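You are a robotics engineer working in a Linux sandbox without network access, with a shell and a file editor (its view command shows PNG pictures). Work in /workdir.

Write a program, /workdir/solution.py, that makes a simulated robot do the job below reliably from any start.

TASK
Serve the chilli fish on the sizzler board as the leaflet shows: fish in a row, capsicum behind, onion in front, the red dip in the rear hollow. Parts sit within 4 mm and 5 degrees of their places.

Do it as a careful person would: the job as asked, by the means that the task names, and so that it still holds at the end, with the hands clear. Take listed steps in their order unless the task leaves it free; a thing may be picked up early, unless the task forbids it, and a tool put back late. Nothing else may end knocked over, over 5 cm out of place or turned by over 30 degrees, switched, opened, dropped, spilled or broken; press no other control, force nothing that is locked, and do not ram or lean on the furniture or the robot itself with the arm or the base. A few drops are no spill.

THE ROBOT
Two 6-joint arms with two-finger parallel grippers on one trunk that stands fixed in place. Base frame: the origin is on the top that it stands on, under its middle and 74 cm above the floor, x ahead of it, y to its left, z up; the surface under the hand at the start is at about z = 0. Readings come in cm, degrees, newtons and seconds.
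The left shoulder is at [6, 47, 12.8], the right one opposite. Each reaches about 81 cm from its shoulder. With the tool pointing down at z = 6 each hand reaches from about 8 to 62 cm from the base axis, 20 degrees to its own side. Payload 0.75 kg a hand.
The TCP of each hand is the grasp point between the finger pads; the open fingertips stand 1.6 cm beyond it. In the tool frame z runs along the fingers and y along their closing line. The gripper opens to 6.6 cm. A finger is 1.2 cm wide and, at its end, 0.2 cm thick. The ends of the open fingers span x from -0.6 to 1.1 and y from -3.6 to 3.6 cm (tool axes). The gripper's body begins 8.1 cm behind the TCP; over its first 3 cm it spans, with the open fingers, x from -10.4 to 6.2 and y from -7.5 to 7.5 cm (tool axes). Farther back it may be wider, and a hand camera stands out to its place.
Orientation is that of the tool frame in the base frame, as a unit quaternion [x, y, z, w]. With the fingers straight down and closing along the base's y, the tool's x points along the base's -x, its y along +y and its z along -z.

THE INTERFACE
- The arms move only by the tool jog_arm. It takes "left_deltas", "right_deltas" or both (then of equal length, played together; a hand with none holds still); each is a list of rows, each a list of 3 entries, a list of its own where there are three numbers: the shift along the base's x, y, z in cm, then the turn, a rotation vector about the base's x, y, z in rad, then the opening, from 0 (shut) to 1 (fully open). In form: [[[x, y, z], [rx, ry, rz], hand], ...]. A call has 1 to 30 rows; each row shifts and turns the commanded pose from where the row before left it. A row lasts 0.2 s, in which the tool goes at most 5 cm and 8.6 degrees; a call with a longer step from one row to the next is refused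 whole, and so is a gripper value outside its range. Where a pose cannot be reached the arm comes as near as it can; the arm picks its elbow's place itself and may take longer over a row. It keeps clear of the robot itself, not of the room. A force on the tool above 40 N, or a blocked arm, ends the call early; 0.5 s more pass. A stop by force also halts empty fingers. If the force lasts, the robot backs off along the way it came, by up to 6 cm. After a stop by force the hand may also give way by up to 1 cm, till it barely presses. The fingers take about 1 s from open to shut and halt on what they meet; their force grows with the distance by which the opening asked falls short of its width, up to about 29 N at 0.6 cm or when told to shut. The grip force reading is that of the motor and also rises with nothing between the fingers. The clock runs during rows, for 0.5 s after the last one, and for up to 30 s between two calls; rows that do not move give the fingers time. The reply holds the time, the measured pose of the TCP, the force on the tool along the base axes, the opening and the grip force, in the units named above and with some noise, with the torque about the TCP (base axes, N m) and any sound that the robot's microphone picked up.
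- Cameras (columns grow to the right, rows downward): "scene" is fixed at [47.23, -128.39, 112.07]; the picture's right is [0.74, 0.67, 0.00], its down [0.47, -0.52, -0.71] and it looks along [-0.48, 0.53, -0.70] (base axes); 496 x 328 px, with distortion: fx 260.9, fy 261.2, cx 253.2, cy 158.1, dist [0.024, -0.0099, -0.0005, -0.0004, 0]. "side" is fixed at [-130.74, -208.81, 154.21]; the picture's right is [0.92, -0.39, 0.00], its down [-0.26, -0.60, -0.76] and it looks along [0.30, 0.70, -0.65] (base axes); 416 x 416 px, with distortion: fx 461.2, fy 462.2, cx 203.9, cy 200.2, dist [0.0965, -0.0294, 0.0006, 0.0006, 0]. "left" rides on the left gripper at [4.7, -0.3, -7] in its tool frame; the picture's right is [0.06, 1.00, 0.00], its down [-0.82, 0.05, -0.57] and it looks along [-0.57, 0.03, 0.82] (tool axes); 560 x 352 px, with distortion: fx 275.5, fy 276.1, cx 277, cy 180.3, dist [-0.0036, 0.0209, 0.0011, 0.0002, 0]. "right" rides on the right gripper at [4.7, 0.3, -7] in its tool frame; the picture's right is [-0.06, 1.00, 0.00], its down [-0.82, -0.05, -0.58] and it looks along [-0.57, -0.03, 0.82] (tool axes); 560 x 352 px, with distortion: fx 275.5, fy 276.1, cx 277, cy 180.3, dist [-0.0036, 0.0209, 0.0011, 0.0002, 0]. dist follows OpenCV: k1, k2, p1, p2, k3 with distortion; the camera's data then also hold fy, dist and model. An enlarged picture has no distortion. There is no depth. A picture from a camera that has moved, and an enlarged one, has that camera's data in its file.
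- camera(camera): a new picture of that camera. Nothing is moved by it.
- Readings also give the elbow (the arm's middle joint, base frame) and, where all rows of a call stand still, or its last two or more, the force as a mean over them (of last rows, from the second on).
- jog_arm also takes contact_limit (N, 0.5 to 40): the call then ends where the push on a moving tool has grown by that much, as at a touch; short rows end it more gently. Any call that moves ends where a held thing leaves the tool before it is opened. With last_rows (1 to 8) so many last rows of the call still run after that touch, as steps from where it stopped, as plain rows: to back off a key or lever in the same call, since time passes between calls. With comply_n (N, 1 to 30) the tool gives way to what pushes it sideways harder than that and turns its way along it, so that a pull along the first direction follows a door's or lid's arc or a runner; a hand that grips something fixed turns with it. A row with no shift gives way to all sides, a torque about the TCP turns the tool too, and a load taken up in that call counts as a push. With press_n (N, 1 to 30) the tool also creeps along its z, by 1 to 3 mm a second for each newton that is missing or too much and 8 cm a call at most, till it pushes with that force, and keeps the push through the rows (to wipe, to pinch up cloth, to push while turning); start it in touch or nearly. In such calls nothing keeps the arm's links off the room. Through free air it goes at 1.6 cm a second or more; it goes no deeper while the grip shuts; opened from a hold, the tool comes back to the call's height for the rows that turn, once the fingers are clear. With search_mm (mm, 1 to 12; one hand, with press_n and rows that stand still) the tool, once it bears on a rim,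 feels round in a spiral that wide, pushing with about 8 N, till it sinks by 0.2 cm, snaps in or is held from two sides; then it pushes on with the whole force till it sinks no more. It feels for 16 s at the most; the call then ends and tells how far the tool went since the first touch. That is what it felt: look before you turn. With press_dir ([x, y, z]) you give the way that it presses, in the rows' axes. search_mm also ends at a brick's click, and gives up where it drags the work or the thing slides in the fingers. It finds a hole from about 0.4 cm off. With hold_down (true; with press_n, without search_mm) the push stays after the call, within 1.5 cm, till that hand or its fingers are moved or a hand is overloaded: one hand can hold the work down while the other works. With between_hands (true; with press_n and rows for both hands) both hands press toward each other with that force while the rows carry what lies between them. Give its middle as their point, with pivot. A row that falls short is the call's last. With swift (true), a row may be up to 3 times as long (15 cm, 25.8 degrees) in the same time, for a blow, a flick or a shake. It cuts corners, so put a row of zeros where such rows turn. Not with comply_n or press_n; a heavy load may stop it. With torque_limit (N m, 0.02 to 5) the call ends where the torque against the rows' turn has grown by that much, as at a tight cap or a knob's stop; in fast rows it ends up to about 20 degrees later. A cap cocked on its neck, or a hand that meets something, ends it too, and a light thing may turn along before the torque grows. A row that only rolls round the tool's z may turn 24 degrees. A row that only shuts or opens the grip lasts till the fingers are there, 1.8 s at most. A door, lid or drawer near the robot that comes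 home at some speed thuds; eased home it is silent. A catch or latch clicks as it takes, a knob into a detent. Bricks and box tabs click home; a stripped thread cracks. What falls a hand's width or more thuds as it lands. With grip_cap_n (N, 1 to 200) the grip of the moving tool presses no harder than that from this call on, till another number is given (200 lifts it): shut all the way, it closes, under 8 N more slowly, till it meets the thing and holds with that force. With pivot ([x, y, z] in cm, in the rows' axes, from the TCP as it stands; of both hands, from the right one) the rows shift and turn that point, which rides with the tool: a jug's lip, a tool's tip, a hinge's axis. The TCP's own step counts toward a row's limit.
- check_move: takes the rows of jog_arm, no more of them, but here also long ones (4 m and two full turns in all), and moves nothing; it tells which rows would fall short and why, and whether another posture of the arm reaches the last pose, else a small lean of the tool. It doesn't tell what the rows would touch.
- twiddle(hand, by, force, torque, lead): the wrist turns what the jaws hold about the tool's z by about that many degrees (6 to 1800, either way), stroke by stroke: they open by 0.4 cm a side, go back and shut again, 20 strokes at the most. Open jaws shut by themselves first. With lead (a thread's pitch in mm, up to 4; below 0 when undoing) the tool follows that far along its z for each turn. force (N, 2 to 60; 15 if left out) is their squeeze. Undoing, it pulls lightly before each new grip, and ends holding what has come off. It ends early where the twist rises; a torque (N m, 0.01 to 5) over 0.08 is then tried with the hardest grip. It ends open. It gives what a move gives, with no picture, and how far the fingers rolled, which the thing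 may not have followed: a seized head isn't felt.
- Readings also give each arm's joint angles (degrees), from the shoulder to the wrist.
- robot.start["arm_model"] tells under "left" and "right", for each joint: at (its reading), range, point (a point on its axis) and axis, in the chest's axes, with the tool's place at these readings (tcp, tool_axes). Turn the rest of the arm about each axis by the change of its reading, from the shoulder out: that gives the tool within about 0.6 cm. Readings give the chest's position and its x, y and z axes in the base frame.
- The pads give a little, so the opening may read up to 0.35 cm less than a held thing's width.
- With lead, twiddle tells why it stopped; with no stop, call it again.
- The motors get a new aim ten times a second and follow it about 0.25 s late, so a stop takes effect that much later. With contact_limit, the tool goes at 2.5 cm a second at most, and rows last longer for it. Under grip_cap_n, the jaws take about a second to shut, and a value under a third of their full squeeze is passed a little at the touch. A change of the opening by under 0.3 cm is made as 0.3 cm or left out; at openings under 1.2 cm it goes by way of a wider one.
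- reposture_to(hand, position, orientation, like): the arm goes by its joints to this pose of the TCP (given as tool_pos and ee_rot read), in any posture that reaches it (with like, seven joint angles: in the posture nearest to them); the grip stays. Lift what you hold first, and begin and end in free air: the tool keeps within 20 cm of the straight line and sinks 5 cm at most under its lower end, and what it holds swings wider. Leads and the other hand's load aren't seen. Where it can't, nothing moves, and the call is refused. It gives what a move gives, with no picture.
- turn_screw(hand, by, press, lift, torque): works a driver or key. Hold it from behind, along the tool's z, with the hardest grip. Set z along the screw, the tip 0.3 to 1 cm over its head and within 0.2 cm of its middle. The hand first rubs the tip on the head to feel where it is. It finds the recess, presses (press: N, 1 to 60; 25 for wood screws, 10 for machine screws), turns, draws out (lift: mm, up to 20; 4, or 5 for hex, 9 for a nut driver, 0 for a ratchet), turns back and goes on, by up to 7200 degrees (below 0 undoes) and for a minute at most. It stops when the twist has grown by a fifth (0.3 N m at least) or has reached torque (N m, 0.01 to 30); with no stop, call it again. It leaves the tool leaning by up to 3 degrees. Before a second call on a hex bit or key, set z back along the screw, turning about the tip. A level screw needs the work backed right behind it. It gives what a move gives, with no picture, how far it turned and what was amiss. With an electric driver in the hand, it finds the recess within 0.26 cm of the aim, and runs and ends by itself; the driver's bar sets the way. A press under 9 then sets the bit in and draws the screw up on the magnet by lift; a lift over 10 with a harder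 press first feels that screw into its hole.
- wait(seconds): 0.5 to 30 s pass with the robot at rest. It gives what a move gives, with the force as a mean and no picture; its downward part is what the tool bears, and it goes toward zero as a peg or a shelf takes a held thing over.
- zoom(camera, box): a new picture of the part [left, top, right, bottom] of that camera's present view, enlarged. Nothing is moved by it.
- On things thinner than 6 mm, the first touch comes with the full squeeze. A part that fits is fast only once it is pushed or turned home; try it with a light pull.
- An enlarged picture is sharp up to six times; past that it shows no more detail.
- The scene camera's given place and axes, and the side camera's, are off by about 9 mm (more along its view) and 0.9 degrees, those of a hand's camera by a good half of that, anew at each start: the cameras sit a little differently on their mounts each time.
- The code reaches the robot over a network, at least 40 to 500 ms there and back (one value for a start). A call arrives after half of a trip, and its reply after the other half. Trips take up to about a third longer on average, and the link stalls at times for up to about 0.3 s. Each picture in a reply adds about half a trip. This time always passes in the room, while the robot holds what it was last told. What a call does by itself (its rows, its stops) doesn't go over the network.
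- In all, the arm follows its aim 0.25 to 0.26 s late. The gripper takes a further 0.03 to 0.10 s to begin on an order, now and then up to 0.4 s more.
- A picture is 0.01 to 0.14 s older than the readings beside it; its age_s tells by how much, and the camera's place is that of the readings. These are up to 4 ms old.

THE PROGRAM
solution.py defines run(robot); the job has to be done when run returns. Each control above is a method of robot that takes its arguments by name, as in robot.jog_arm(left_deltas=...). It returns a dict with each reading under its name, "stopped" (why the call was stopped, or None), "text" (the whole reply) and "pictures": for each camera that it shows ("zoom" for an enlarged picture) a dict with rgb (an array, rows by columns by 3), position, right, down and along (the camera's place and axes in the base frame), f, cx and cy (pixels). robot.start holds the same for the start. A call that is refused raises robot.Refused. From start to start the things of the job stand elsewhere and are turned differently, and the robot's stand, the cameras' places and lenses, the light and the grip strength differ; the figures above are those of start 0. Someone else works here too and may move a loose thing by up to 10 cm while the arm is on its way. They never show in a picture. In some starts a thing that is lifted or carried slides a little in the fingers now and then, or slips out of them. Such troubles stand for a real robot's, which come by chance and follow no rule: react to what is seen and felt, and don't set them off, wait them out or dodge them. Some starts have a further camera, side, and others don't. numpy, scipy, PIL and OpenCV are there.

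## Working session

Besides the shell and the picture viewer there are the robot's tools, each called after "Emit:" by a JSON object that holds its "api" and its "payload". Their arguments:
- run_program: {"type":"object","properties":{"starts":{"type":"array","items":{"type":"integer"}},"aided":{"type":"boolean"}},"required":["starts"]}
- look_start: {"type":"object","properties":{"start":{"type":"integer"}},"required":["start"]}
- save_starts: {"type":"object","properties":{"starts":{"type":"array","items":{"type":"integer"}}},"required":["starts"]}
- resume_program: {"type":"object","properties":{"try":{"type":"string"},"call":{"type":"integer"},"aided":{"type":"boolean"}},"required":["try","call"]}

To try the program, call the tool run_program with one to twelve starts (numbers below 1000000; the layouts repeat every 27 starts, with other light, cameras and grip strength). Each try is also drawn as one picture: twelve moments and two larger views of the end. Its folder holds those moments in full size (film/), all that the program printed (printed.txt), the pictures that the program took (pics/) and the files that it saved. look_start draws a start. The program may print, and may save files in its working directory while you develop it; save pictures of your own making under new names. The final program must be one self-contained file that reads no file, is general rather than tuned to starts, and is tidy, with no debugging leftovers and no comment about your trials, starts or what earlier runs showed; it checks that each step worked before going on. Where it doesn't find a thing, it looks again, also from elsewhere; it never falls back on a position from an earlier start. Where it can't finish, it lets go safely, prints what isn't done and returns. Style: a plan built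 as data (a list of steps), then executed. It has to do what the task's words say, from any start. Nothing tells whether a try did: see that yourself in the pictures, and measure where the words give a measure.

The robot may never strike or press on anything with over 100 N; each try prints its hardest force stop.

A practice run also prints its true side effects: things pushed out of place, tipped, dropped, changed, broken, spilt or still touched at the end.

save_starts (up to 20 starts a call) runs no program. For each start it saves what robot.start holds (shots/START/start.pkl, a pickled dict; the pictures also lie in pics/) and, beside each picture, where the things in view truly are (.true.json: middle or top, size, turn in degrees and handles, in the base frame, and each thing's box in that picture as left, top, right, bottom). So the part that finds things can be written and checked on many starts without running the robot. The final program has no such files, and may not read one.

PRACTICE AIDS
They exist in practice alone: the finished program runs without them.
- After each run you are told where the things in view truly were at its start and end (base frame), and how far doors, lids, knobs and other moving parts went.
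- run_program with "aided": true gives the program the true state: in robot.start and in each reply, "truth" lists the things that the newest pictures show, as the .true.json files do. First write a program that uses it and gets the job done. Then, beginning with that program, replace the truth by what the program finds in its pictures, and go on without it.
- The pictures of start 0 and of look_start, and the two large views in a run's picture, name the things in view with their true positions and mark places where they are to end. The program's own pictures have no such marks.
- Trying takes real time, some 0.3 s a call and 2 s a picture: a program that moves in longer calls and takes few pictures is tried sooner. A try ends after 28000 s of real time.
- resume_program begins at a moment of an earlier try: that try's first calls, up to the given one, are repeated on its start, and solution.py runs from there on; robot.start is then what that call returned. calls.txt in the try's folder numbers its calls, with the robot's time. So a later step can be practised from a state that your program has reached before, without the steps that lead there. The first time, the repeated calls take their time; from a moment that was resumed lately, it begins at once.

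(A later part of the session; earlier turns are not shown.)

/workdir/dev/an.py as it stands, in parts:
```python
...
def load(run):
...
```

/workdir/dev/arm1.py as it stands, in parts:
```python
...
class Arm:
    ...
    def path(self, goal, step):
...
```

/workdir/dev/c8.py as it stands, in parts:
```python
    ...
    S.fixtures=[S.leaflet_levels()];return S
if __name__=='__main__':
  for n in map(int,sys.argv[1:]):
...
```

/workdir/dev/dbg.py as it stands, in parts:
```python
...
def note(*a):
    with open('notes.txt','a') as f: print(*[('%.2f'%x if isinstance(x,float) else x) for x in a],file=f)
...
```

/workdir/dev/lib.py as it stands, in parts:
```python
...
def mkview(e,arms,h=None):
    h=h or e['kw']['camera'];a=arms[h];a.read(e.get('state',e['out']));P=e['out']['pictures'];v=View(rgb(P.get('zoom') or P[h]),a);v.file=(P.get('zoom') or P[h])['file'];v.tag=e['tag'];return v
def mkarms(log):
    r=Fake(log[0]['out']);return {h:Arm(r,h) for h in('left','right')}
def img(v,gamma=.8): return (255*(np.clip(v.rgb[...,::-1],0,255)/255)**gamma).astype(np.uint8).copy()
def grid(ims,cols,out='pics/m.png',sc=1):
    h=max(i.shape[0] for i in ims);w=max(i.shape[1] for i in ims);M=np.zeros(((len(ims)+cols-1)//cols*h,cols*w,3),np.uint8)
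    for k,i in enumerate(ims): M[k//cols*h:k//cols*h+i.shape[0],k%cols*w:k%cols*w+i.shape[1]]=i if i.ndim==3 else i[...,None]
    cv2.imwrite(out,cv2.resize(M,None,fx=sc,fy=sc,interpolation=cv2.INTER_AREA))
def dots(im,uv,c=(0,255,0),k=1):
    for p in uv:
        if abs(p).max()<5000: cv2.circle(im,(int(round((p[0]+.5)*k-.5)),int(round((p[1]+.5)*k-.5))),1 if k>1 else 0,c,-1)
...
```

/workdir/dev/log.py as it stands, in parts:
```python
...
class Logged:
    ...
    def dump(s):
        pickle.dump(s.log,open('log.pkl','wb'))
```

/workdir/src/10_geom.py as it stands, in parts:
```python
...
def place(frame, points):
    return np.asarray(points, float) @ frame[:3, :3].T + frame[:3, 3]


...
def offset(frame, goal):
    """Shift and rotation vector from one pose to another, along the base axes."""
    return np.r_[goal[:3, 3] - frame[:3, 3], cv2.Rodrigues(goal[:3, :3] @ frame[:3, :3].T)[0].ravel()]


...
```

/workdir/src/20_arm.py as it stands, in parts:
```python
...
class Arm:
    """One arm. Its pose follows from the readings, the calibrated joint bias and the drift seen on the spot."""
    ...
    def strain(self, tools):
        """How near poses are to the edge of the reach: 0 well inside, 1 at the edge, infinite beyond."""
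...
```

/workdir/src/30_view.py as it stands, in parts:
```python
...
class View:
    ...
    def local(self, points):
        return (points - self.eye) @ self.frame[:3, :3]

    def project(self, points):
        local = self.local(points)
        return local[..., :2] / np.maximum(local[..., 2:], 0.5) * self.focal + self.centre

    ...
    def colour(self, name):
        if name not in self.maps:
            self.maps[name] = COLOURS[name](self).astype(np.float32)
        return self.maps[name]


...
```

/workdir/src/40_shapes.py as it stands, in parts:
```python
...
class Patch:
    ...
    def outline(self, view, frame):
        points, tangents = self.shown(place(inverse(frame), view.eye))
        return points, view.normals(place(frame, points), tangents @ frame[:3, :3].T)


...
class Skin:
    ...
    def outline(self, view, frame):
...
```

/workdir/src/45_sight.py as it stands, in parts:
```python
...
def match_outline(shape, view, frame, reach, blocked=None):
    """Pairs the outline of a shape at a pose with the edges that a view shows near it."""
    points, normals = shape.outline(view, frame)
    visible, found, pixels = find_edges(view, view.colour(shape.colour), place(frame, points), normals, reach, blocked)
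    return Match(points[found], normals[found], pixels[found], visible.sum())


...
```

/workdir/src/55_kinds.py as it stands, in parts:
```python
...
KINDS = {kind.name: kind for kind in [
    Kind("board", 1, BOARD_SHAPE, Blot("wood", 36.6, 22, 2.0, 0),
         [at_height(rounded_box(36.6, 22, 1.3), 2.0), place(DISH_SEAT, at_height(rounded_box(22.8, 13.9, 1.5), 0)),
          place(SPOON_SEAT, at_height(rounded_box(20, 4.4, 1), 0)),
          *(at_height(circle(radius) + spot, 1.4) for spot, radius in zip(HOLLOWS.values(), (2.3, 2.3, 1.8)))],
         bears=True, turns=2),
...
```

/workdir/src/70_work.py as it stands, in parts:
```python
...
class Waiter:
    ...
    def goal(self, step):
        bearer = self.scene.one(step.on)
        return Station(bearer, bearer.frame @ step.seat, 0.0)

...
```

```bash
cd /workdir; grep -v "^find" runs/014_start25/notes.txt | head -75 | cut -c1-190; grep -E "^(CHECK|LEG|TROUBLE|survey)" runs/014_start25/notes.txt | tail -n +8
```

```text
mount left 1.00
mount right 1.00
board [35.61 16.79] -88.97 [0.99 0.99 1.01 0.96 0.97 0.77 1.02 1.   0.   0.62 0.   0.   1.   1.   0.95 0.99 0.84 0.99 1.01 0.97 1.   0.77 0.72 1.   1.01] [ 0.8  -0.19  0.19 -0.55 -0.86 -0.86
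survey, missing []
   align tray 0.99 99 [-0.09  0.01  0.02  0.02  0.17 -0.29]
   watch dish 0.99 86 [37.51 54.5   0.4 ] -0.6 -0.01 TRUE-est [ 0.4   0.04 -0.  ] yaw -0.4 tilt 0 pic 57
CHECK dish 0 33.19 88.4 t=92
LEG left [0.   6.75 1.3 ] 0.70 tip 0.59 lean 18 cost 6.2 [37.51 54.5 ] -> [38.16 21.32  1.4 ] -89
   align tray 0.89 58 [ 0.1   0.09  0.   -0.27 -0.18 -0.14]
   watch dish 0.99 53 [37.49 54.3   0.4 ] -0.7 0.01 TRUE-est [ 0.42  0.23 -0.  ] yaw -0.3 tilt 0 pic 59
   align tray 0.93 36 [-0.08 -0.05 -0.03 -0.07  0.1  -0.03]
   watch dish 0.98 42 [37.52 54.33  0.4 ] -0.5 0.01 TRUE-est [ 0.38  0.21 -0.  ] yaw -0.6 tilt 0 pic 63
   align tray 0.94 19 [-0.   -0.02 -0.    0.    0.   -0.05]
   watch dish 0.96 39 [37.58 54.33  0.4 ] -0.6 0.04 TRUE-est [ 0.33  0.21 -0.  ] yaw -0.5 tilt 0 pic 66
  at Room(opening=0.7, keep=0.35, cost=0.0) [0.06 0.16 0.13 0.   0.   0.  ] [-3.  -3.5  1.8]
  shut 0.38 0.70 26.50
   feel 3 1.00 29 [ 0.   -0.11  0.03 16.67 -1.    0.45] tilt 16.6 gap 0.53 TRUE-est [ 0.32  0.19 -0.05] yaw -1.2 tilt 16 pic 70
   align board 0.90 41 [ 0.21 -0.07  0.09  0.01  0.22 -0.03]
   feel 1 1.00 27 [-0.01  0.   -0.    0.07 -0.78 -0.07] tilt 17.7 gap 0.56 TRUE-est [ 0.35 -0.07  0.02] yaw -0.4 tilt 18 pic 73
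  put over [-0.05 -0.48 -4.79  0.53 -0.06 -0.44] 4.01
   align board 0.85 38 [-0.02 -0.08  0.03  0.03 -0.08  0.04]
   feel 1 1.00 27 [-0.    0.   -0.    0.07 -0.06 -0.1 ] tilt 17.7 gap 0.56 TRUE-est [ 0.36 -0.18  0.05] yaw -0.4 tilt 18 pic 75
  put near [-0.04 -0.08 -4.83  0.37 -0.14  0.55] 4.01
   align board 0.85 35 [-0.01 -0.01  0.01  0.01  0.01  0.14]
   feel 1 1.00 27 [-0.    0.   -0.   -0.   -0.02 -0.  ] tilt 17.6 gap 0.56 TRUE-est [ 0.26 -0.23  0.02] yaw 0.1 tilt 18 pic 79
  put down [ 0.05 -0.05 -4.77 -0.22 -0.14 -0.03] 4.02
  set [ 0.15 -0.15 -0.63 -0.23 -0.47 -0.05] [0.7 0.5 0.1]
   align board 0.94 81 [-0.1  -0.27 -0.   -0.11 -0.22 -0.29]
   watch dish 0.99 62 [38.34 21.93  1.4 ] -88.9 -0.03 TRUE-est [ 0.07 -0.61  0.1 ] yaw -0.1 tilt 0 pic 84
CHECK dish 1 0.64 0.1 t=134
LEG left [0.   6.75 1.3 ] 0.70 tip 0.59 lean 18 cost 6.2 [38.34 21.93] -> [38.16 21.32  1.4 ] -89
   align board 0.85 66 [ 0.06  0.03  0.02  0.36  0.1  -0.6 ]
   watch dish 0.99 37 [38.16 21.78  1.4 ] -88.4 -0.02 TRUE-est [ 0.26 -0.45  0.1 ] yaw -0.7 tilt 0 pic 86
   align board 0.75 31 [-0.02 -0.    0.    0.01  0.02  0.05]
   watch dish 1.02 30 [38.15 21.77  1.4 ] -88.5 -0.01 TRUE-est [ 0.26 -0.45  0.1 ] yaw -0.6 tilt 0 pic 90
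   align board 0.72 21 [ 0.02  0.   -0.    0.02 -0.    0.84]
   watch dish 1.02 25 [38.16 21.73  1.4 ] -89.0 0.05 TRUE-est [ 0.26 -0.41  0.1 ] yaw -0.0 tilt 0 pic 93
  at Room(opening=0.45, keep=0.2, cost=0.6) [-0.1  -0.07 -0.28  0.    0.01  0.  ] [-3.   2.7  3.1]
  shut 0.38 0.70 27.50
   feel 2 0.99 30 [ -0.09  -0.     0.02  -1.03 -12.7    0.37] tilt 12.5 gap 0.49 TRUE-est [ 0.24 -0.52 -0.  ] yaw -0.2 tilt 13 pic 98
   align board 0.81 28 [ 0.03  0.    0.02 -0.09  0.1  -0.1 ]
   feel 1 0.96 28 [-0.01  0.    0.    0.09 -0.11 -0.13] tilt 12.8 gap 0.49 TRUE-est [ 0.24 -0.49  0.05] yaw -0.9 tilt 13 pic 101
  put over [ 0.07 -0.01 -4.11 -0.07  0.1   0.06] 2.93
   align board 0.81 29 [-0.04 -0.   -0.01 -0.03 -0.04 -0.1 ]
   feel 1 1.00 28 [-0.    0.    0.    0.02 -0.04 -0.04] tilt 12.8 gap 0.49 TRUE-est [ 0.29 -0.47 -0.02] yaw -0.9 tilt 13 pic 103
  put near [ 0.03  0.   -4.08 -0.1   0.06 -0.01] 2.93
   align board 0.81 27 [ 0.05  0.   -0.01 -0.01 -0.05  0.04]
   feel 1 1.00 28 [-0.   -0.   -0.   -0.01 -0.13  0.  ] tilt 12.5 gap 0.49 TRUE-est [ 0.33 -0.49  0.07] yaw -0.9 tilt 13 pic 107
  put down [ 0.04  0.   -3.69 -0.02 -0.24  0.09] 2.96
  set [ 0.14 -0.03 -0.78  0.29  0.09  0.01] [2.4 0.2 0.6]
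   align board 0.96 81 [-0.14 -0.15 -0.02  0.03 -0.15 -0.23]
   watch dish 0.99 62 [38.28 21.67  1.4 ] -89.1 -0.02 TRUE-est [ 0.03 -0.74  0.1 ] yaw -0.9 tilt 0 pic 112
CHECK dish 2 0.37 0.1 t=173
LEG left [0.   6.75 1.3 ] 0.70 tip 0.59 lean 18 cost 6.2 [38.28 21.67] -> [38.16 21.32  1.4 ] -89
   align board 0.86 66 [ 0.06  0.05  0.01  0.26  0.12 -0.51]
   watch dish 0.99 34 [38.1  21.49  1.4 ] -89.2 0.03 TRUE-est [ 0.21 -0.57  0.1 ] yaw -0.8 tilt 0 pic 114
   align board 0.73 28 [ 0.04  0.    0.01 -0.02  0.02  0.21]
   watch dish 0.98 31 [38.12 21.45  1.4 ] -88.9 0.04 TRUE-est [ 0.19 -0.52  0.1 ] yaw -1.1 tilt 0 pic 118
   align board 0.66 18 [-0.03 -0.    0.    0.02  0.    0.69]
   watch dish 0.97 23 [38.15 21.5   1.4 ] -89.5 0.03 TRUE-est [ 0.16 -0.57  0.1 ] yaw -0.5 tilt 0 pic 121
  at Room(opening=0.45, keep=0.2, cost=0.6) [-0.09 -0.   -0.16 -0.    0.    0.  ] [ 3.9 -0.7 16.2]
  shut 0.38 0.70 26.50
   feel 2 0.99 30 [ -0.05  -0.01   0.01  -0.98 -13.32   0.49] tilt 13.1 gap 0.49 TRUE-est [ 0.22 -0.6   0.04] yaw -0.2 tilt 13 pic 126
   align board 0.87 39 [-0.02  0.06 -0.04 -0.09 -0.03 -0.27]
   feel 1 0.99 30 [-0.   -0.   -0.   -0.04 -0.05 -0.02] tilt 14.2 gap 0.49 TRUE-est [ 0.16 -0.48  0.  ] yaw -0.8 tilt 14 pic 128
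  put over [-0.17  0.19 -4.95  0.47  1.1   0.3 ] 3.02
   align board 0.90 42 [ 0.    0.01 -0.   -0.07  0.01  0.06]
   feel 1 0.99 30 [-0.   -0.   -0.    0.04 -0.08 -0.02] tilt 13.8 gap 0.49 TRUE-est [ 0.19 -0.5  -0.  ] yaw -0.9 tilt 14 pic 130
  put near [-0.03  0.16 -5.08  0.2   0.64  0.09] 3.03
   align board 0.87 30 [ 0.04  0.    0.01 -0.05  0.02  0.1 ]
   feel 1 0.97 29 [ 0.   -0.   -0.    0.03 -0.03  0.03] tilt 13.4 gap 0.49 TRUE-est [ 0.23 -0.5   0.05] yaw -1.0 tilt 13 pic 133
  put down [-0.01 -0.04 -3.89  0.03  0.25 -0.05] 3.03
  set [ 0.05 -0.04 -0.51  0.3   0.41 -0.37] [ 2.  -0.7  0.2]
   align board 0.97 82 [-0.1  -0.14 -0.03  0.03 -0.18 -0.27]
   watch dish 0.99 63 [38.34 21.63  1.4 ] -88.7 -0.02 TRUE-est [ 0.07 -0.7   0.1 ] yaw -0.4 tilt 0 pic 139
CHECK dish 3 0.36 0.4 t=211
LEG left [0.   6.75 1.3 ] 0.70 tip 0.59 lean 18 cost 6.2 [38.34 21.63] -> [38.16 21.32  1.4 ] -89
CHECK dish 4 0.56 0.4 t=251
LEG left [0.   6.75 1.3 ] 0.70 tip 0.59 lean 18 cost 6.2 [38.36 21.84] -> [38.16 21.32  1.4 ] -89
CHECK dish 5 0.56 0.4 t=286
LEG left [0.   6.75 1.3 ] 0.70 tip 0.59 lean 18 cost 6.2 [37.99 21.85] -> [38.16 21.32  1.4 ] -89
TROUBLE dish the fingers do not get down beside the dish
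survey, missing []
CHECK dish 0 0.15 0.2 t=356
CHECK fish 0 39.44 11.7 t=364
LEG left [0.  0.2 1.3] 4.55 tip 0.81 lean 19 cost 6.0 [26.52 -8.51] -> [37.69 29.32  1.85] 1
CHECK fish 1 0.05 0.4 t=420
CHECK fish 0 41.67 14.6 t=429
LEG left [0.  0.2 1.3] 4.55 tip 0.90 lean 29 cost 7.6 [ 26.58 -14.92] -> [37.77 25.22  1.85] 1
CHECK fish 1 0.58 4.7 t=477
LEG left [0.  0.2 1.3] 4.55 tip 0.60 lean 0 cost 5.0 [37.66 25.79] -> [37.77 25.22  1.85] 1
CHECK fish 2 0.30 2.7 t=522
LEG left [0.  0.2 1.3] 4.55 tip 0.60 lean 0 cost 5.0 [37.68 24.93] -> [37.77 25.22  1.85] 1
CHECK fish 3 0.21 0.2 t=557
CHECK fish 0 30.84 91.3 t=566
LEG right [0.  0.2 1.3] 4.55 tip 0.60 lean 0 cost 11.0 [39.28 -9.68] -> [26.95 -8.23  0.4 ] 29
TROUBLE fish the right hand does not get where it should
survey, missing []
CHECK fish 0 30.83 91.2 t=618
LEG right [0.  0.2 1.3] 4.55 tip 0.60 lean 0 cost 11.0 [39.19 -9.65] -> [26.83 -8.24  0.4 ] 29
CHECK fish 1 31.36 23.1 t=618
LEG left [0.  0.2 1.3] 4.55 tip 0.70 lean 10 cost 6.0 [26.67 -8.16] -> [37.84 21.14  1.85] 1
CHECK fish 2 0.50 5.4 t=736
LEG left [0.  0.2 1.3] 4.55 tip 0.60 lean 0 cost 5.0 [37.65 21.61] -> [37.84 21.14  1.85] 1
CHECK fish 3 0.18 2.9 t=780
CHECK fish 0 32.58 6.3 t=788
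LEG right [0.  0.2 1.3] 4.55 tip 0.60 lean 0 cost 11.0 [ 33.8  -15.27] -> [26.83 -8.24  0.4 ] 29
CHECK fish 1 27.74 28.0 t=788
LEG left [0.  0.2 1.3] 4.55 tip 0.81 lean 19 cost 6.0 [26.91 -8.41] -> [37.93 17.05  1.85] 1
CHECK fish 2 0.43 12.5 t=882
LEG left [0.  0.2 1.3] 4.55 tip 0.60 lean 0 cost 5.0 [37.94 17.47] -> [37.93 17.05  1.85] 1
CHECK fish 3 0.18 1.0 t=926
CHECK fish 0 38.82 64.5 t=931
LEG right [0.   0.08 1.3 ] 3.30 tip 0.60 lean 0 cost 11.2 [ 26.73 -24.19] -> [26.83 -8.24  0.4 ] 29
CHECK fish 1 24.36 30.0 t=931
LEG left [0.  0.2 1.3] 4.55 tip 0.81 lean 19 cost 6.0 [26.73 -8.64] -> [38.02 12.95  1.85] 1
CHECK fish 2 0.47 14.5 t=1027
LEG left [0.  0.2 1.3] 4.55 tip 0.60 lean 0 cost 5.0 [38.03 13.41] -> [38.02 12.95  1.85] 1
CHECK fish 3 0.02 3.7 t=1078
LEG left [0.  0.2 1.3] 4.55 tip 0.60 lean 0 cost 5.0 [38.03 12.97] -> [38.02 12.95  1.85] 1
CHECK fish 4 0.09 3.7 t=1115
LEG left [0.  0.2 1.3] 4.55 tip 0.60 lean 0 cost 5.0 [38.06 12.86] -> [38.02 12.95  1.85] 1
CHECK fish 5 0.22 4.1 t=1154
LEG left [0.  0.2 1.3] 4.55 tip 0.60 lean 0 cost 5.0 [38.13 12.75] -> [38.02 12.95  1.85] 1
CHECK fish 6 0.05 4.5 t=1189
LEG left [0.  0.2 1.3] 4.55 tip 0.60 lean 0 cost 5.0 [38.04 12.99] -> [38.02 12.95  1.85] 1
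TROUBLE fish the fish does not stay in its place
survey, missing []
CHECK fish 0 0.15 0.4 t=1278
CHECK capsicum 0 34.00 126.9 t=1283
LEG left [0.   0.25 0.8 ] 3.60 tip 0.65 lean 29 cost 10.5 [46.03 -8.  ] -> [41.84 25.75  1.85] -88
TROUBLE capsicum the capsicum is not where it was
survey, missing []
CHECK capsicum 0 33.69 127.2 t=1334
LEG right [0.  0.  1.4] 2.45 tip 0.71 lean 19 cost 11.2 [46.16 -7.67] -> [27.9   7.36  2.  ] 91
CHECK capsicum 1 23.40 177.8 t=1334
LEG left [0.   0.25 0.8 ] 3.60 tip 0.35 lean 0 cost 5.2 [27.82  7.01] -> [41.84 25.74  1.85] -88
TROUBLE capsicum the left hand does not get where it should
survey, missing []
CHECK capsicum 0 23.18 178.2 t=1490
LEG left [0.   0.25 0.8 ] 3.60 tip 0.45 lean 10 cost 5.5 [27.78  7.3 ] -> [41.84 25.73  1.85] -88
CHECK capsicum 1 0.21 2.0 t=1528
LEG left [0.   0.25 0.8 ] 3.60 tip 0.35 lean 0 cost 5.2 [42.05 25.73] -> [41.84 25.73  1.85] -88
TROUBLE capsicum the left hand does not get where it should
survey, missing []
```

View /workdir/runs/014_start25/film.png

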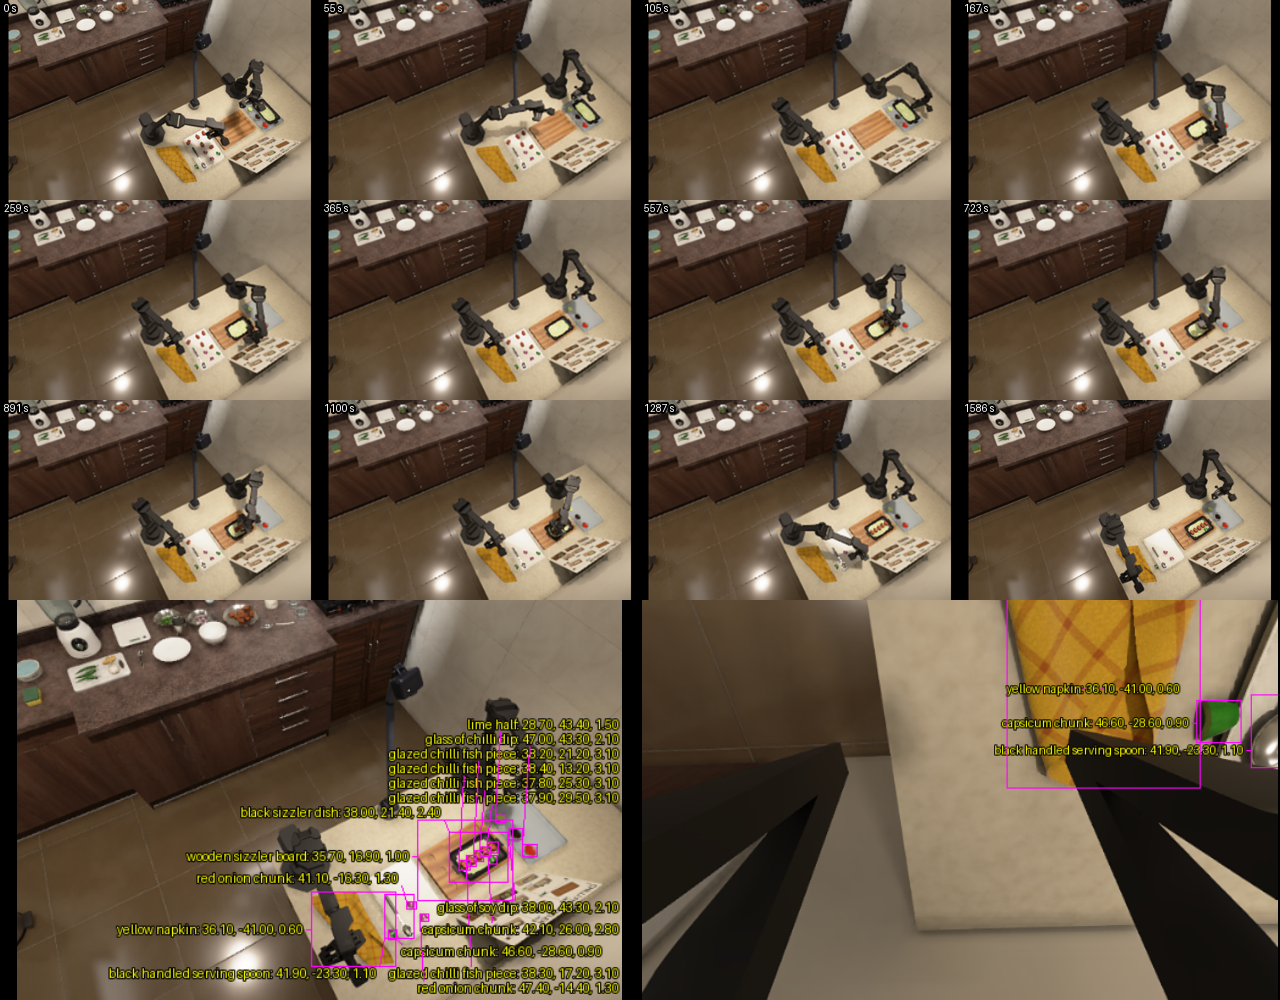

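```bash
cd /workdir; cat >> dev/dbg.py <<'E'
FITS=[]
_fit=fit
def fit(shape,views,guess,sigma,reach=.5,others=(),pivot=(0,0,0)):
    r=_fit(shape,views,guess,sigma,reach,others,pivot)
    if len(views)==1:
        v=views[0];FITS.append(dict(i=len(v.arm.robot.log)-1,kind=[k for k in KINDS if KINDS[k].shape is shape][0],guess=guess,sigma=sigma,reach=reach,others=[np.float32(cv2.convexHull(np.float32(v.project(o)))) for o in others if v.local(o)[:,2].min()>1],pivot=pivot,found=tuple(r),frame=v.frame,tool=v.tool,mount=v.arm.mount))
    return r
_dump=Logged.dump
def _d(s): _dump(s);pickle.dump(FITS,open('fits.pkl','wb'))
Logged.dump=_d
_go=Arm.go
def _g(s,goal,*a,**k):
    try: _go(s,goal,*a,**k)
    except Trouble:
        note('GO FAILED',len(s.robot.log),offset(s.pose,goal)*[1,1,1,57,57,57],goal[:3,3],s.force,s.strain(goal),np.degrees(s.reading));raise
Arm.go=_g
E
cat > dev/show.py <<'E'
from lib import *
def views_of(run):
    log=load(run);arms=mkarms(log);F=pickle.load(open(run+'/fits.pkl','rb'));return log,arms,F
def view_at(log,arms,f):
    e=log[f['i']];a=arms[e['kw']['camera']];a.mount=f['mount'];v=mkview(e,arms);v.frame=f['frame'];v.tool=f['tool']
    for h in f['others']: pass
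    return v
def overlay(log,arms,F,i,k=1.5,col=None):
    fs=[f for f in F if f['i']==i];v=view_at(log,arms,fs[0])
    im=img(v) if col is None else cv2.cvtColor(np.uint8(np.clip(v.colour(col),0,1)*255),cv2.COLOR_GRAY2BGR)
    im=cv2.resize(im,None,fx=k,fy=k,interpolation=cv2.INTER_CUBIC)
    for f in fs:
        v.frame=f['frame'];sh=KINDS[f['kind']].shape;fr=f['found'][0];P,N=sh.outline(v,fr)
        mask=np.zeros(v.hidden.shape,np.uint8)
        for h in f['others']: cv2.fillConvexPoly(mask,np.int32(np.clip(h,-2000,2000)),1)
        m=match_outline(sh,v,fr,4,np.maximum(v.hidden,cv2.dilate(mask,np.ones((5,5),np.uint8))))
        dots(im,v.project(place(fr,P)),(255,80,0),k);dots(im,m.pixels,(0,255,0),k)
    cv2.putText(im,str(i),(5,18),0,.6,(255,255,255),2);return im
if __name__=='__main__':
    run=sorted(glob.glob('runs/*'+sys.argv[1]))[-1];log,arms,F=views_of(run)
    I=[int(x) for x in sys.argv[2:]];grid([overlay(log,arms,F,i) for i in I],2 if len(I)>1 else 1)
E
grep -n -B12 "does not get where" runs/014_start25/notes.txt | cut -c1-200 | grep -v "^.*align" | head -40
python3 - <<'E'
import sys;sys.path.insert(0,'/workdir/dev')
from lib import *
log=load('/workdir/runs/014_start25')
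grid([cv2.imread(list(log[i]['out']['pictures'].values())[0]['file']) for i in(73,84,86,93)],2,'/workdir/pics/m.png',1.3)
E
```

```text
283-   feel 8 0.61 28 [ 0.04  0.02 -0.12 -0.32  8.87  1.9 ] tilt 11.5 gap 4.38 TRUE-est [-0.03 -0.26  0.48] yaw -1.8 tilt 0 pic 353
284-  put down [-0.05  0.07 -0.99  0.02 -0.2  -0.65] 0.33
285-  set [ 0.13 -0.06  0.06  0.1   0.04 -0.14] [0.3 0.6 0.9]
287-   watch fish 0.78 45 [37.6  25.1   1.85] 0.9 -0.08 TRUE-est [ 0.08 -0.05  0.02] yaw -1.9 tilt 0 pic 359
288-CHECK fish 3 0.21 0.2 t=557
290-   watch fish 0.84 48 [39.28 -9.68  0.4 ] 92.5 -0.01 TRUE-est [-0.2   0.1  -0.03] yaw 0.5 tilt 0 pic 362
291-CHECK fish 0 30.84 91.3 t=566
292-LEG right [0.  0.2 1.3] 4.55 tip 0.60 lean 0 cost 11.0 [39.28 -9.68] -> [26.95 -8.23  0.4 ] 29
294-   watch fish 0.84 46 [39.4  -9.65  0.4 ] 92.8 -0.03 TRUE-est [-0.32  0.07 -0.03] yaw 0.2 tilt 0 pic 365
295:TROUBLE fish the right hand does not get where it should
--
724-   feel 2 0.75 15 [-0.03  0.06 -0.03  0.71 -4.68 -0.05] tilt 4.4 gap 2.27 TRUE-est [-0.03  0.02  0.39] yaw -2.7 tilt 0 pic 892
725-  put down [-0.    0.15 -1.19 -0.31 -0.12  0.33] 0.11
726-  set [ 0.25  0.15  0.37  0.35 -0.19 -0.12] [-0.2 -1.1  3.7]
729-   watch capsicum 0.93 35 [27.82  7.01  2.  ] 89.0 0.00 TRUE-est [-0.14  0.32  0.05] yaw -1.0 tilt 0 pic 901
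730-CHECK capsicum 1 23.40 177.8 t=1334
731-LEG left [0.   0.25 0.8 ] 3.60 tip 0.35 lean 0 cost 5.2 [27.82  7.01] -> [41.84 25.74  1.85] -88
734-   watch capsicum 0.89 33 [27.92  7.37  2.  ] 89.3 0.06 TRUE-est [-0.24 -0.04  0.05] yaw -1.3 tilt 0 pic 906
735:TROUBLE capsicum the left hand does not get where it should
--
786-   feel 8 0.67 20 [-0.02  0.01 -0.04 -1.22 -0.12  0.22] tilt 3.4 gap 3.60 TRUE-est [-0.02 -0.03  0.2 ] yaw -1.4 tilt 1 pic 958
787-  put near [ 0.08  0.04 -3.88 -0.02  0.05 -0.19] 0.08
789-   feel 1 0.87 26 [-0.02  0.04 -0.01 -4.11  1.36  0.42] tilt 7.3 gap 3.60 TRUE-est [ 0.05 -0.    0.2 ] yaw -2.7 tilt 1 pic 962
790-  put down [ 0.05 -0.03 -0.85 -0.08 -0.06 -0.42] 0.21
791-  set [ 0.09  0.01 -0.07  0.11 -0.07  0.06] [ 0.1 -1.5  1. ]
793-   watch capsicum 0.66 25 [42.05 25.73  1.85] -90.7 0.08 TRUE-est [-0.07 -0.04  0.1 ] yaw -0.2 tilt 0 pic 967
794-CHECK capsicum 1 0.21 2.0 t=1528
795-LEG left [0.   0.25 0.8 ] 3.60 tip 0.35 lean 0 cost 5.2 [42.05 25.73] -> [41.84 25.73  1.85] -88
797-   watch capsicum 0.78 29 [41.98 25.71  1.85] -90.5 0.10 TRUE-est [ 0.   -0.03  0.1 ] yaw -0.4 tilt 0 pic 969
798:TROUBLE capsicum the left hand does not get where it should
```

View /workdir/pics/m.png

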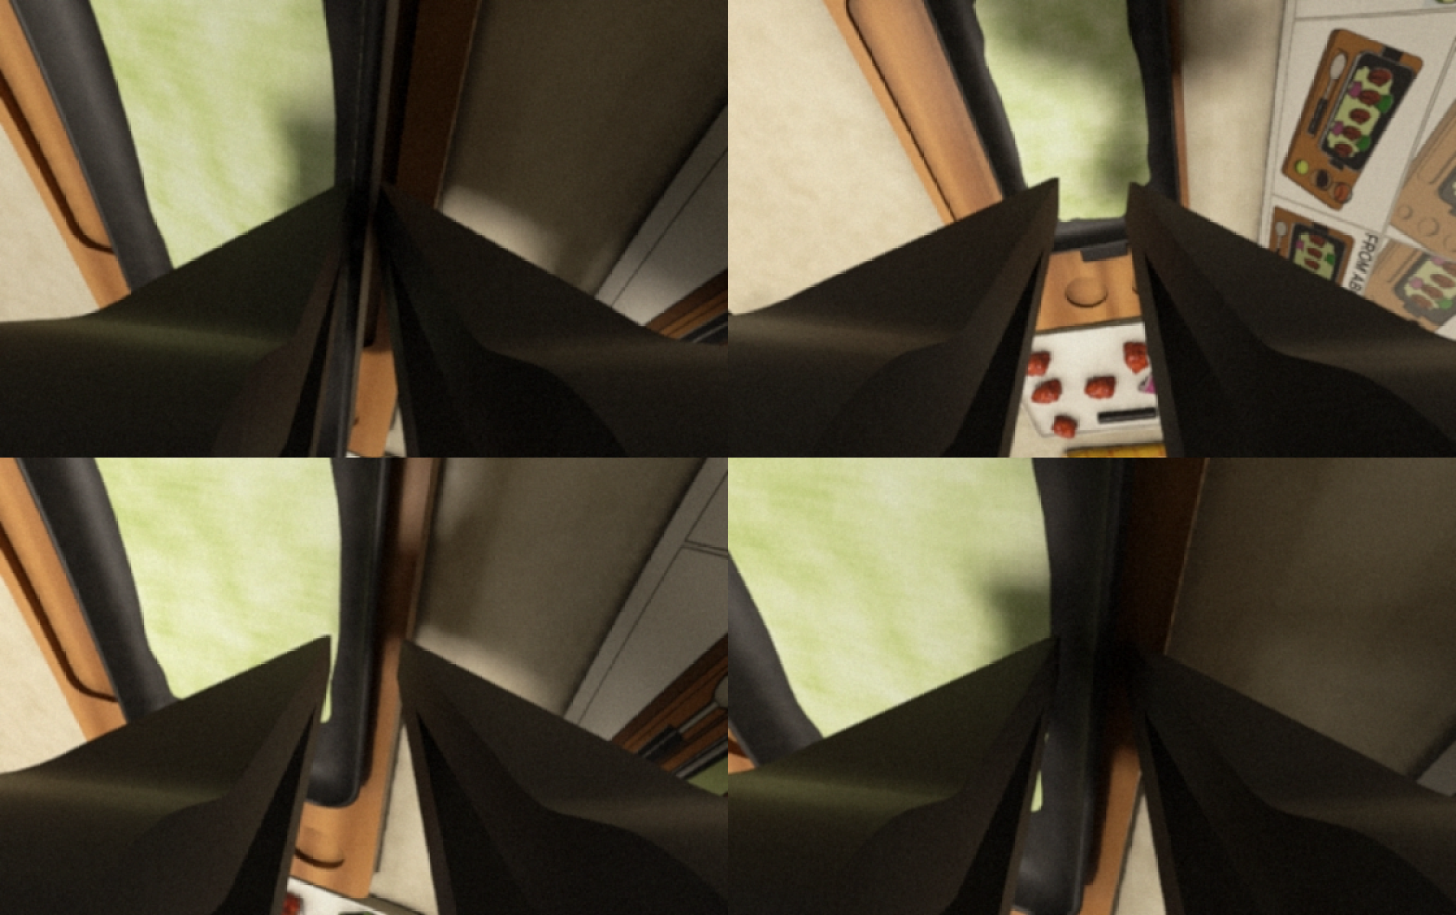

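```bash
cd /workdir; ls; ls dev src; wc -l src/*; cat src/10_geom.py src/20_arm.py
```

```text
__pycache__
dev
old
pics
runs
shots
solution.py
src
start0
tab.py
dev:
a1.py
a2.py
a3.py
a4.py
a5.py
a6.py
a7.py
a8.py
an.py
arm1.py
b1.py
b2.py
b3.py
b4.py
b5.py
b6.py
b7.py
b8.py
bad66.npy
base0.py
c1.py
c2.py
c3.py
c4.py
c5.py
c6.py
c7.py
c8.py
cams7.pkl
dbg.py
exp.py
fish.npy
fitshape.py
kin0.py
leaf.npy
lib.py
log.py
mk.sh
mk2.sh
mont.py
mounts.pkl
rect.py
show.py
stitch.py

src:
10_geom.py
20_arm.py
30_view.py
40_shapes.py
45_sight.py
50_calib.py
55_kinds.py
60_scene.py
65_route.py
70_work.py
80_plan.py
   98 src/10_geom.py
  170 src/20_arm.py
  174 src/30_view.py
  167 src/40_shapes.py
   97 src/45_sight.py
   68 src/50_calib.py
  124 src/55_kinds.py
  171 src/60_scene.py
   80 src/65_route.py
  305 src/70_work.py
   40 src/80_plan.py
 1494 total
import collections
import copy

import cv2
import numpy as np
from scipy import ndimage
from scipy.spatial.transform import Rotation


# ------------------------------------------------------------------ geometry
# Poses are 4 x 4 matrices in cm; yaws are in degrees.

UP = np.array([0.0, 0.0, 1.0])
DOWN = np.diag([-1.0, 1.0, -1.0])


def turn(rotvec):
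    return cv2.Rodrigues(np.asarray(rotvec, float))[0]


def rotvec_of(matrix):
    return Rotation.from_matrix(matrix[:3, :3]).as_rotvec()


def pose(position=(0, 0, 0), rotation=np.eye(3)):
    result = np.eye(4)
    result[:3, :3], result[:3, 3] = rotation, position
    return result


def flat(x=0.0, y=0.0, z=0.0, yaw=0.0):
    """The pose of something that stands level."""
    return pose((x, y, z), turn(UP * np.radians(yaw)))


def inverse(frame):
    return pose(-frame[:3, :3].T @ frame[:3, 3], frame[:3, :3].T)


def place(frame, points):
    return np.asarray(points, float) @ frame[:3, :3].T + frame[:3, 3]


def moved(frames, shift):
    result = np.array(frames)
    result[..., :3, 3] += shift
    return result


def offset(frame, goal):
    """Shift and rotation vector from one pose to another, along the base axes."""
    return np.r_[goal[:3, 3] - frame[:3, 3], cv2.Rodrigues(goal[:3, :3] @ frame[:3, :3].T)[0].ravel()]


def apart(first, second):
    """The level distance between two poses."""
    return np.linalg.norm(first[:2, 3] - second[:2, 3])


def shifted(frame, step):
    """A pose moved by a shift and a rotation vector about its origin, both along the base axes."""
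    return pose(frame[:3, 3] + step[:3], turn(step[3:]) @ frame[:3, :3])


def yaw_of(frame):
    return np.degrees(np.arctan2(frame[1, 0] - frame[0, 1], frame[0, 0] + frame[1, 1]))


def tilt_of(frame):
    return np.degrees(np.arccos(np.clip(frame[2, 2], -1, 1)))


def levelled(frame, pivot):
    """A pose set level by turning it about one of its points."""
    return flat(*place(frame, pivot), yaw_of(frame)) @ pose(-np.asarray(pivot, float))


def wrap(angle, period=360.0):
    return (angle + period / 2) % period - period / 2


def unit(vectors):
    return vectors / (np.linalg.norm(vectors, axis=-1, keepdims=True) + 1e-12)


def angle_between(first, second):
    return np.degrees(np.arccos(np.clip((unit(first) * unit(second)).sum(-1), -1, 1)))


def at_height(points, z):
    return np.c_[points, np.zeros(len(points)) + z]


def tool_pose(position, yaw=0.0, lean=0.0):
    """Fingers down, the camera looking toward yaw; lean tips the fingers that way."""
    return pose(position, turn(UP * np.radians(yaw)) @ turn([0, -np.radians(lean), 0]) @ DOWN)


# ------------------------------------------------------------------ the arms

JOINTS = [0, 1, 3, 4, 5, 6]
DEAD_BAND = np.radians([0.12, 0.95, 0.42, 0.08, 0.12, 0.15])
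FULL_GAP = 6.6
FULL_SPAN = 59.3
STILL = [[0, 0, 0], [0, 0, 0]]


class Trouble(Exception):
    """A step did not work; the message says why."""


def camera_pose(picture):
    axes = np.transpose([picture["right"], picture["down"], picture["along"]])
    return pose(picture["position"], Rotation.from_matrix(axes).as_matrix())


class Arm:
    """One arm. Its pose follows from the readings, the calibrated joint bias and the drift seen on the spot."""

    def __init__(self, robot, side):
        self.robot, self.side = robot, side
        self.sign = 1 if side == "left" else -1
        model = robot.start["arm_model"][side]
        chest = np.array(robot.start["chest position"], float)
        self.rest = np.radians(model["at"])[JOINTS]
        self.range = np.radians(model["range"])[JOINTS]
        self.points = np.array(model["point"])[JOINTS] + chest
        self.axes = unit(np.array(model["axis"], float)[JOINTS])
        self.tool = pose(model["tcp"] + chest, Rotation.from_matrix(np.transpose(model["tool_axes"])).as_matrix())
        self.shoulder = self.points[1]
        self.upper, self.fore, self.hand = np.linalg.norm(
            np.diff([*self.points[[1, 2, 4]], self.tool[:3, 3]], axis=0), axis=1)
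        self.bias = np.zeros(6)
        self.drift = np.eye(4)
        self.lag = np.zeros(6)
        self.grip = 1.0
        self.read(robot.start)
        self.given_mount = inverse(self.pose) @ camera_pose(robot.start["pictures"][side])
        self.mount = self.given_mount

    def forward(self, q):
        """The tool's pose, and a point and the axis of each joint."""
        frame, points, axes = np.eye(4), [], []
        for point, axis, angle in zip(self.points, self.axes, q - self.rest):
            points.append(frame[:3, :3] @ point + frame[:3, 3])
            axes.append(frame[:3, :3] @ axis)
            rotation = turn(axis * angle)
            frame = frame @ pose(point - rotation @ point, rotation)
        return frame @ self.tool, np.array(points), np.array(axes)

    def solve(self, goal, q):
        """Joint angles for a pose, and whether they reach it within the joints' limits."""
        q = np.array(q, float)
        for _ in range(40):
            frame, points, axes = self.forward(q)
            error = offset(frame, goal) * [1, 1, 1, 20, 20, 20]
            if np.abs(error).max() < 1e-3:
                break
            jacobian = np.vstack([np.cross(axes, frame[:3, 3] - points).T, 20 * axes.T])
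            step = np.linalg.solve(jacobian.T @ jacobian + 0.05 * np.eye(6), jacobian.T @ error)
            q += step * min(1, 0.3 / np.abs(step).max())
        return q, np.minimum(q - self.range[:, 0], self.range[:, 1] - q).min() > 0.01 and np.abs(error).max() < 0.03

    def behind(self, tools, distance):
        """The point that lies so far up the hand, seen from the shoulder."""
        return tools[..., :3, 3] - distance * tools[..., :3, 2] - self.shoulder

    def strain(self, tools):
        """How near poses are to the edge of the reach: 0 well inside, 1 at the edge, infinite beyond."""
        wrist = self.behind(tools, self.hand)
        span = np.linalg.norm(wrist, axis=-1, keepdims=True)
        bend = np.arccos(np.clip((span ** 2 + self.fore ** 2 - self.upper ** 2) / (2 * span * self.fore), -1, 1))
        slope = np.arcsin(wrist[..., 2:] / span) - bend
        forearm = np.concatenate([unit(wrist[..., :2]) * np.cos(slope), np.sin(slope)], -1)
        pitch = angle_between(forearm, tools[..., :3, 2])
        roll = angle_between(np.cross(forearm, tools[..., :3, 2]), tools[..., :3, 1])
        near = 15.3 + 2.7 * np.minimum(1, 2 * np.sin(np.radians(roll)))
        body = np.linalg.norm(self.behind(tools, 9)[..., :2], axis=-1)
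        worst = np.max([1 + (span[..., 0] - FULL_SPAN) / 5, 1 + (pitch - 119) / 14, 1 + (20 - pitch) / 15,
                        1 + (roll - 160) / 20, 1 + (near - body) / 3], axis=0)
        return np.where(worst > 1, np.inf, np.maximum(worst, 0) ** 2)

    def drawn_in(self, tool):
        """A pose moved toward the shoulder or away from it till the arm reaches it."""
        wrist, body = self.behind(tool, self.hand), self.behind(tool, 9)
        outward = max(18 - np.hypot(*body[:2]), 0) - max(np.linalg.norm(wrist) - FULL_SPAN, 0) * 1.1
        return moved(tool, outward * unit(body * [1, 1, 0]))

    def bearing(self, tool, distance=0):
        x, y, _ = self.behind(tool, distance)
        return np.degrees(np.arctan2(y, x))

    def way(self, goal, step):
        """Poses along the straight way to a pose, turning the way round that the wrist can."""
        ends = self.pose, goal
        yaws = [yaw_of(tool @ pose(rotation=DOWN)) for tool in ends]
        yaws = [self.bearing(tool, self.hand) + wrap(yaw - self.bearing(tool, self.hand)) for tool, yaw in zip(ends, yaws)]
        leans = [rotvec_of(inverse(tool_pose(UP, yaw)) @ tool) for tool, yaw in zip(ends, yaws)]
        rolls = [yaw - self.bearing(tool) for tool, yaw in zip(ends, yaws)]
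        spots = [tool[:3, 3] for tool in ends]
        angle = abs(yaws[1] - yaws[0]) + np.degrees(np.linalg.norm(leans[1] - leans[0]))
        count = int(np.ceil(max(np.linalg.norm(spots[1] - spots[0]) / step, angle / min(6.0, 3 * step), 1)))
        tools = []
        for share in np.arange(count + 1) / count:
            spot, roll, lean = (a + share * (b - a) for a, b in (spots, rolls, leans))
            tools.append(tool_pose(spot, roll + self.bearing(pose(spot))) @ pose(rotation=turn(lean)))
        return tools

    def read(self, reply):
        side = self.side
        read = pose(reply[side + "_tool_pos"], Rotation.from_quat(reply[side + "_ee_rot"]).as_matrix())
        self.reading = self.solve(read, np.radians(reply[side + "_joint angles"])[JOINTS])[0]
        self.gap = reply[side + "_finger_gap"]
        self.force = np.array(reply[side + "_contact_force"])
        self.reply = reply

    @property
    def pose(self):
        return self.drift @ self.forward(self.reading + self.bias)[0]

    def send(self, rows, **options):
        reply = self.robot.jog_arm(**{self.side + "_deltas": rows}, **options)
        self.read(reply)
        return reply["stopped"]

    def follow(self, tools, rest=1):
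        """Passes through poses, leading each joint by its friction, then stands still for some rows."""
        before, lag = self.reading, self.lag
        aim, rows = before + lag, []
        for tool in tools:
            q, reached = self.solve(inverse(self.drift) @ tool, before + self.bias)
            if not reached:
                raise Trouble("a pose is out of the %s arm's reach" % self.side)
            q -= self.bias
            push = np.clip((q - before) / np.radians(0.08), -1, 1)
            lag = lag + np.abs(push) * (np.sign(push) * DEAD_BAND - lag)
            step = offset(self.forward(aim)[0], self.forward(q + lag)[0])
            pieces = int(max(np.linalg.norm(step[:3]) / 4.8, np.linalg.norm(step[3:]) / 0.145)) + 1
            rows += [[list(step[:3] / pieces), list(step[3:] / pieces), self.grip]] * pieces
            aim, before = q + lag, q
        rows += [STILL + [self.grip]] * rest
        for first in range(0, len(rows), 30):
            stopped = self.send(rows[first:first + 30])
            if stopped:
                self.lag = np.zeros(6)
                raise Trouble("the %s arm was stopped (%s)" % (self.side, stopped))
        self.lag = np.clip(aim - self.reading, -DEAD_BAND, DEAD_BAND)

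    def miss(self, goal):
        return np.abs(offset(self.pose, goal) * [1, 1, 1, 6, 6, 6]).max()

    def go(self, goal, step=3.0, within=1.0, tries=4):
        """Moves straight to a pose, by step cm a row, and goes on till it is within so many cm."""
        for _ in range(tries):
            self.follow(self.way(goal, step)[1:], 1 if within > 0.3 else 4)
            if self.miss(goal) < within:
                return
        if self.miss(goal) > within + 0.5:
            raise Trouble("the %s hand does not get where it should" % self.side)

    def set_gap(self, gap, **options):
        self.grip = float(np.clip(gap / FULL_GAP, 0, 1))
        self.send([STILL + [self.grip]] * 3, **options)

    def look(self):
        return View(self.robot.camera(camera=self.side)["pictures"][self.side], self)
```

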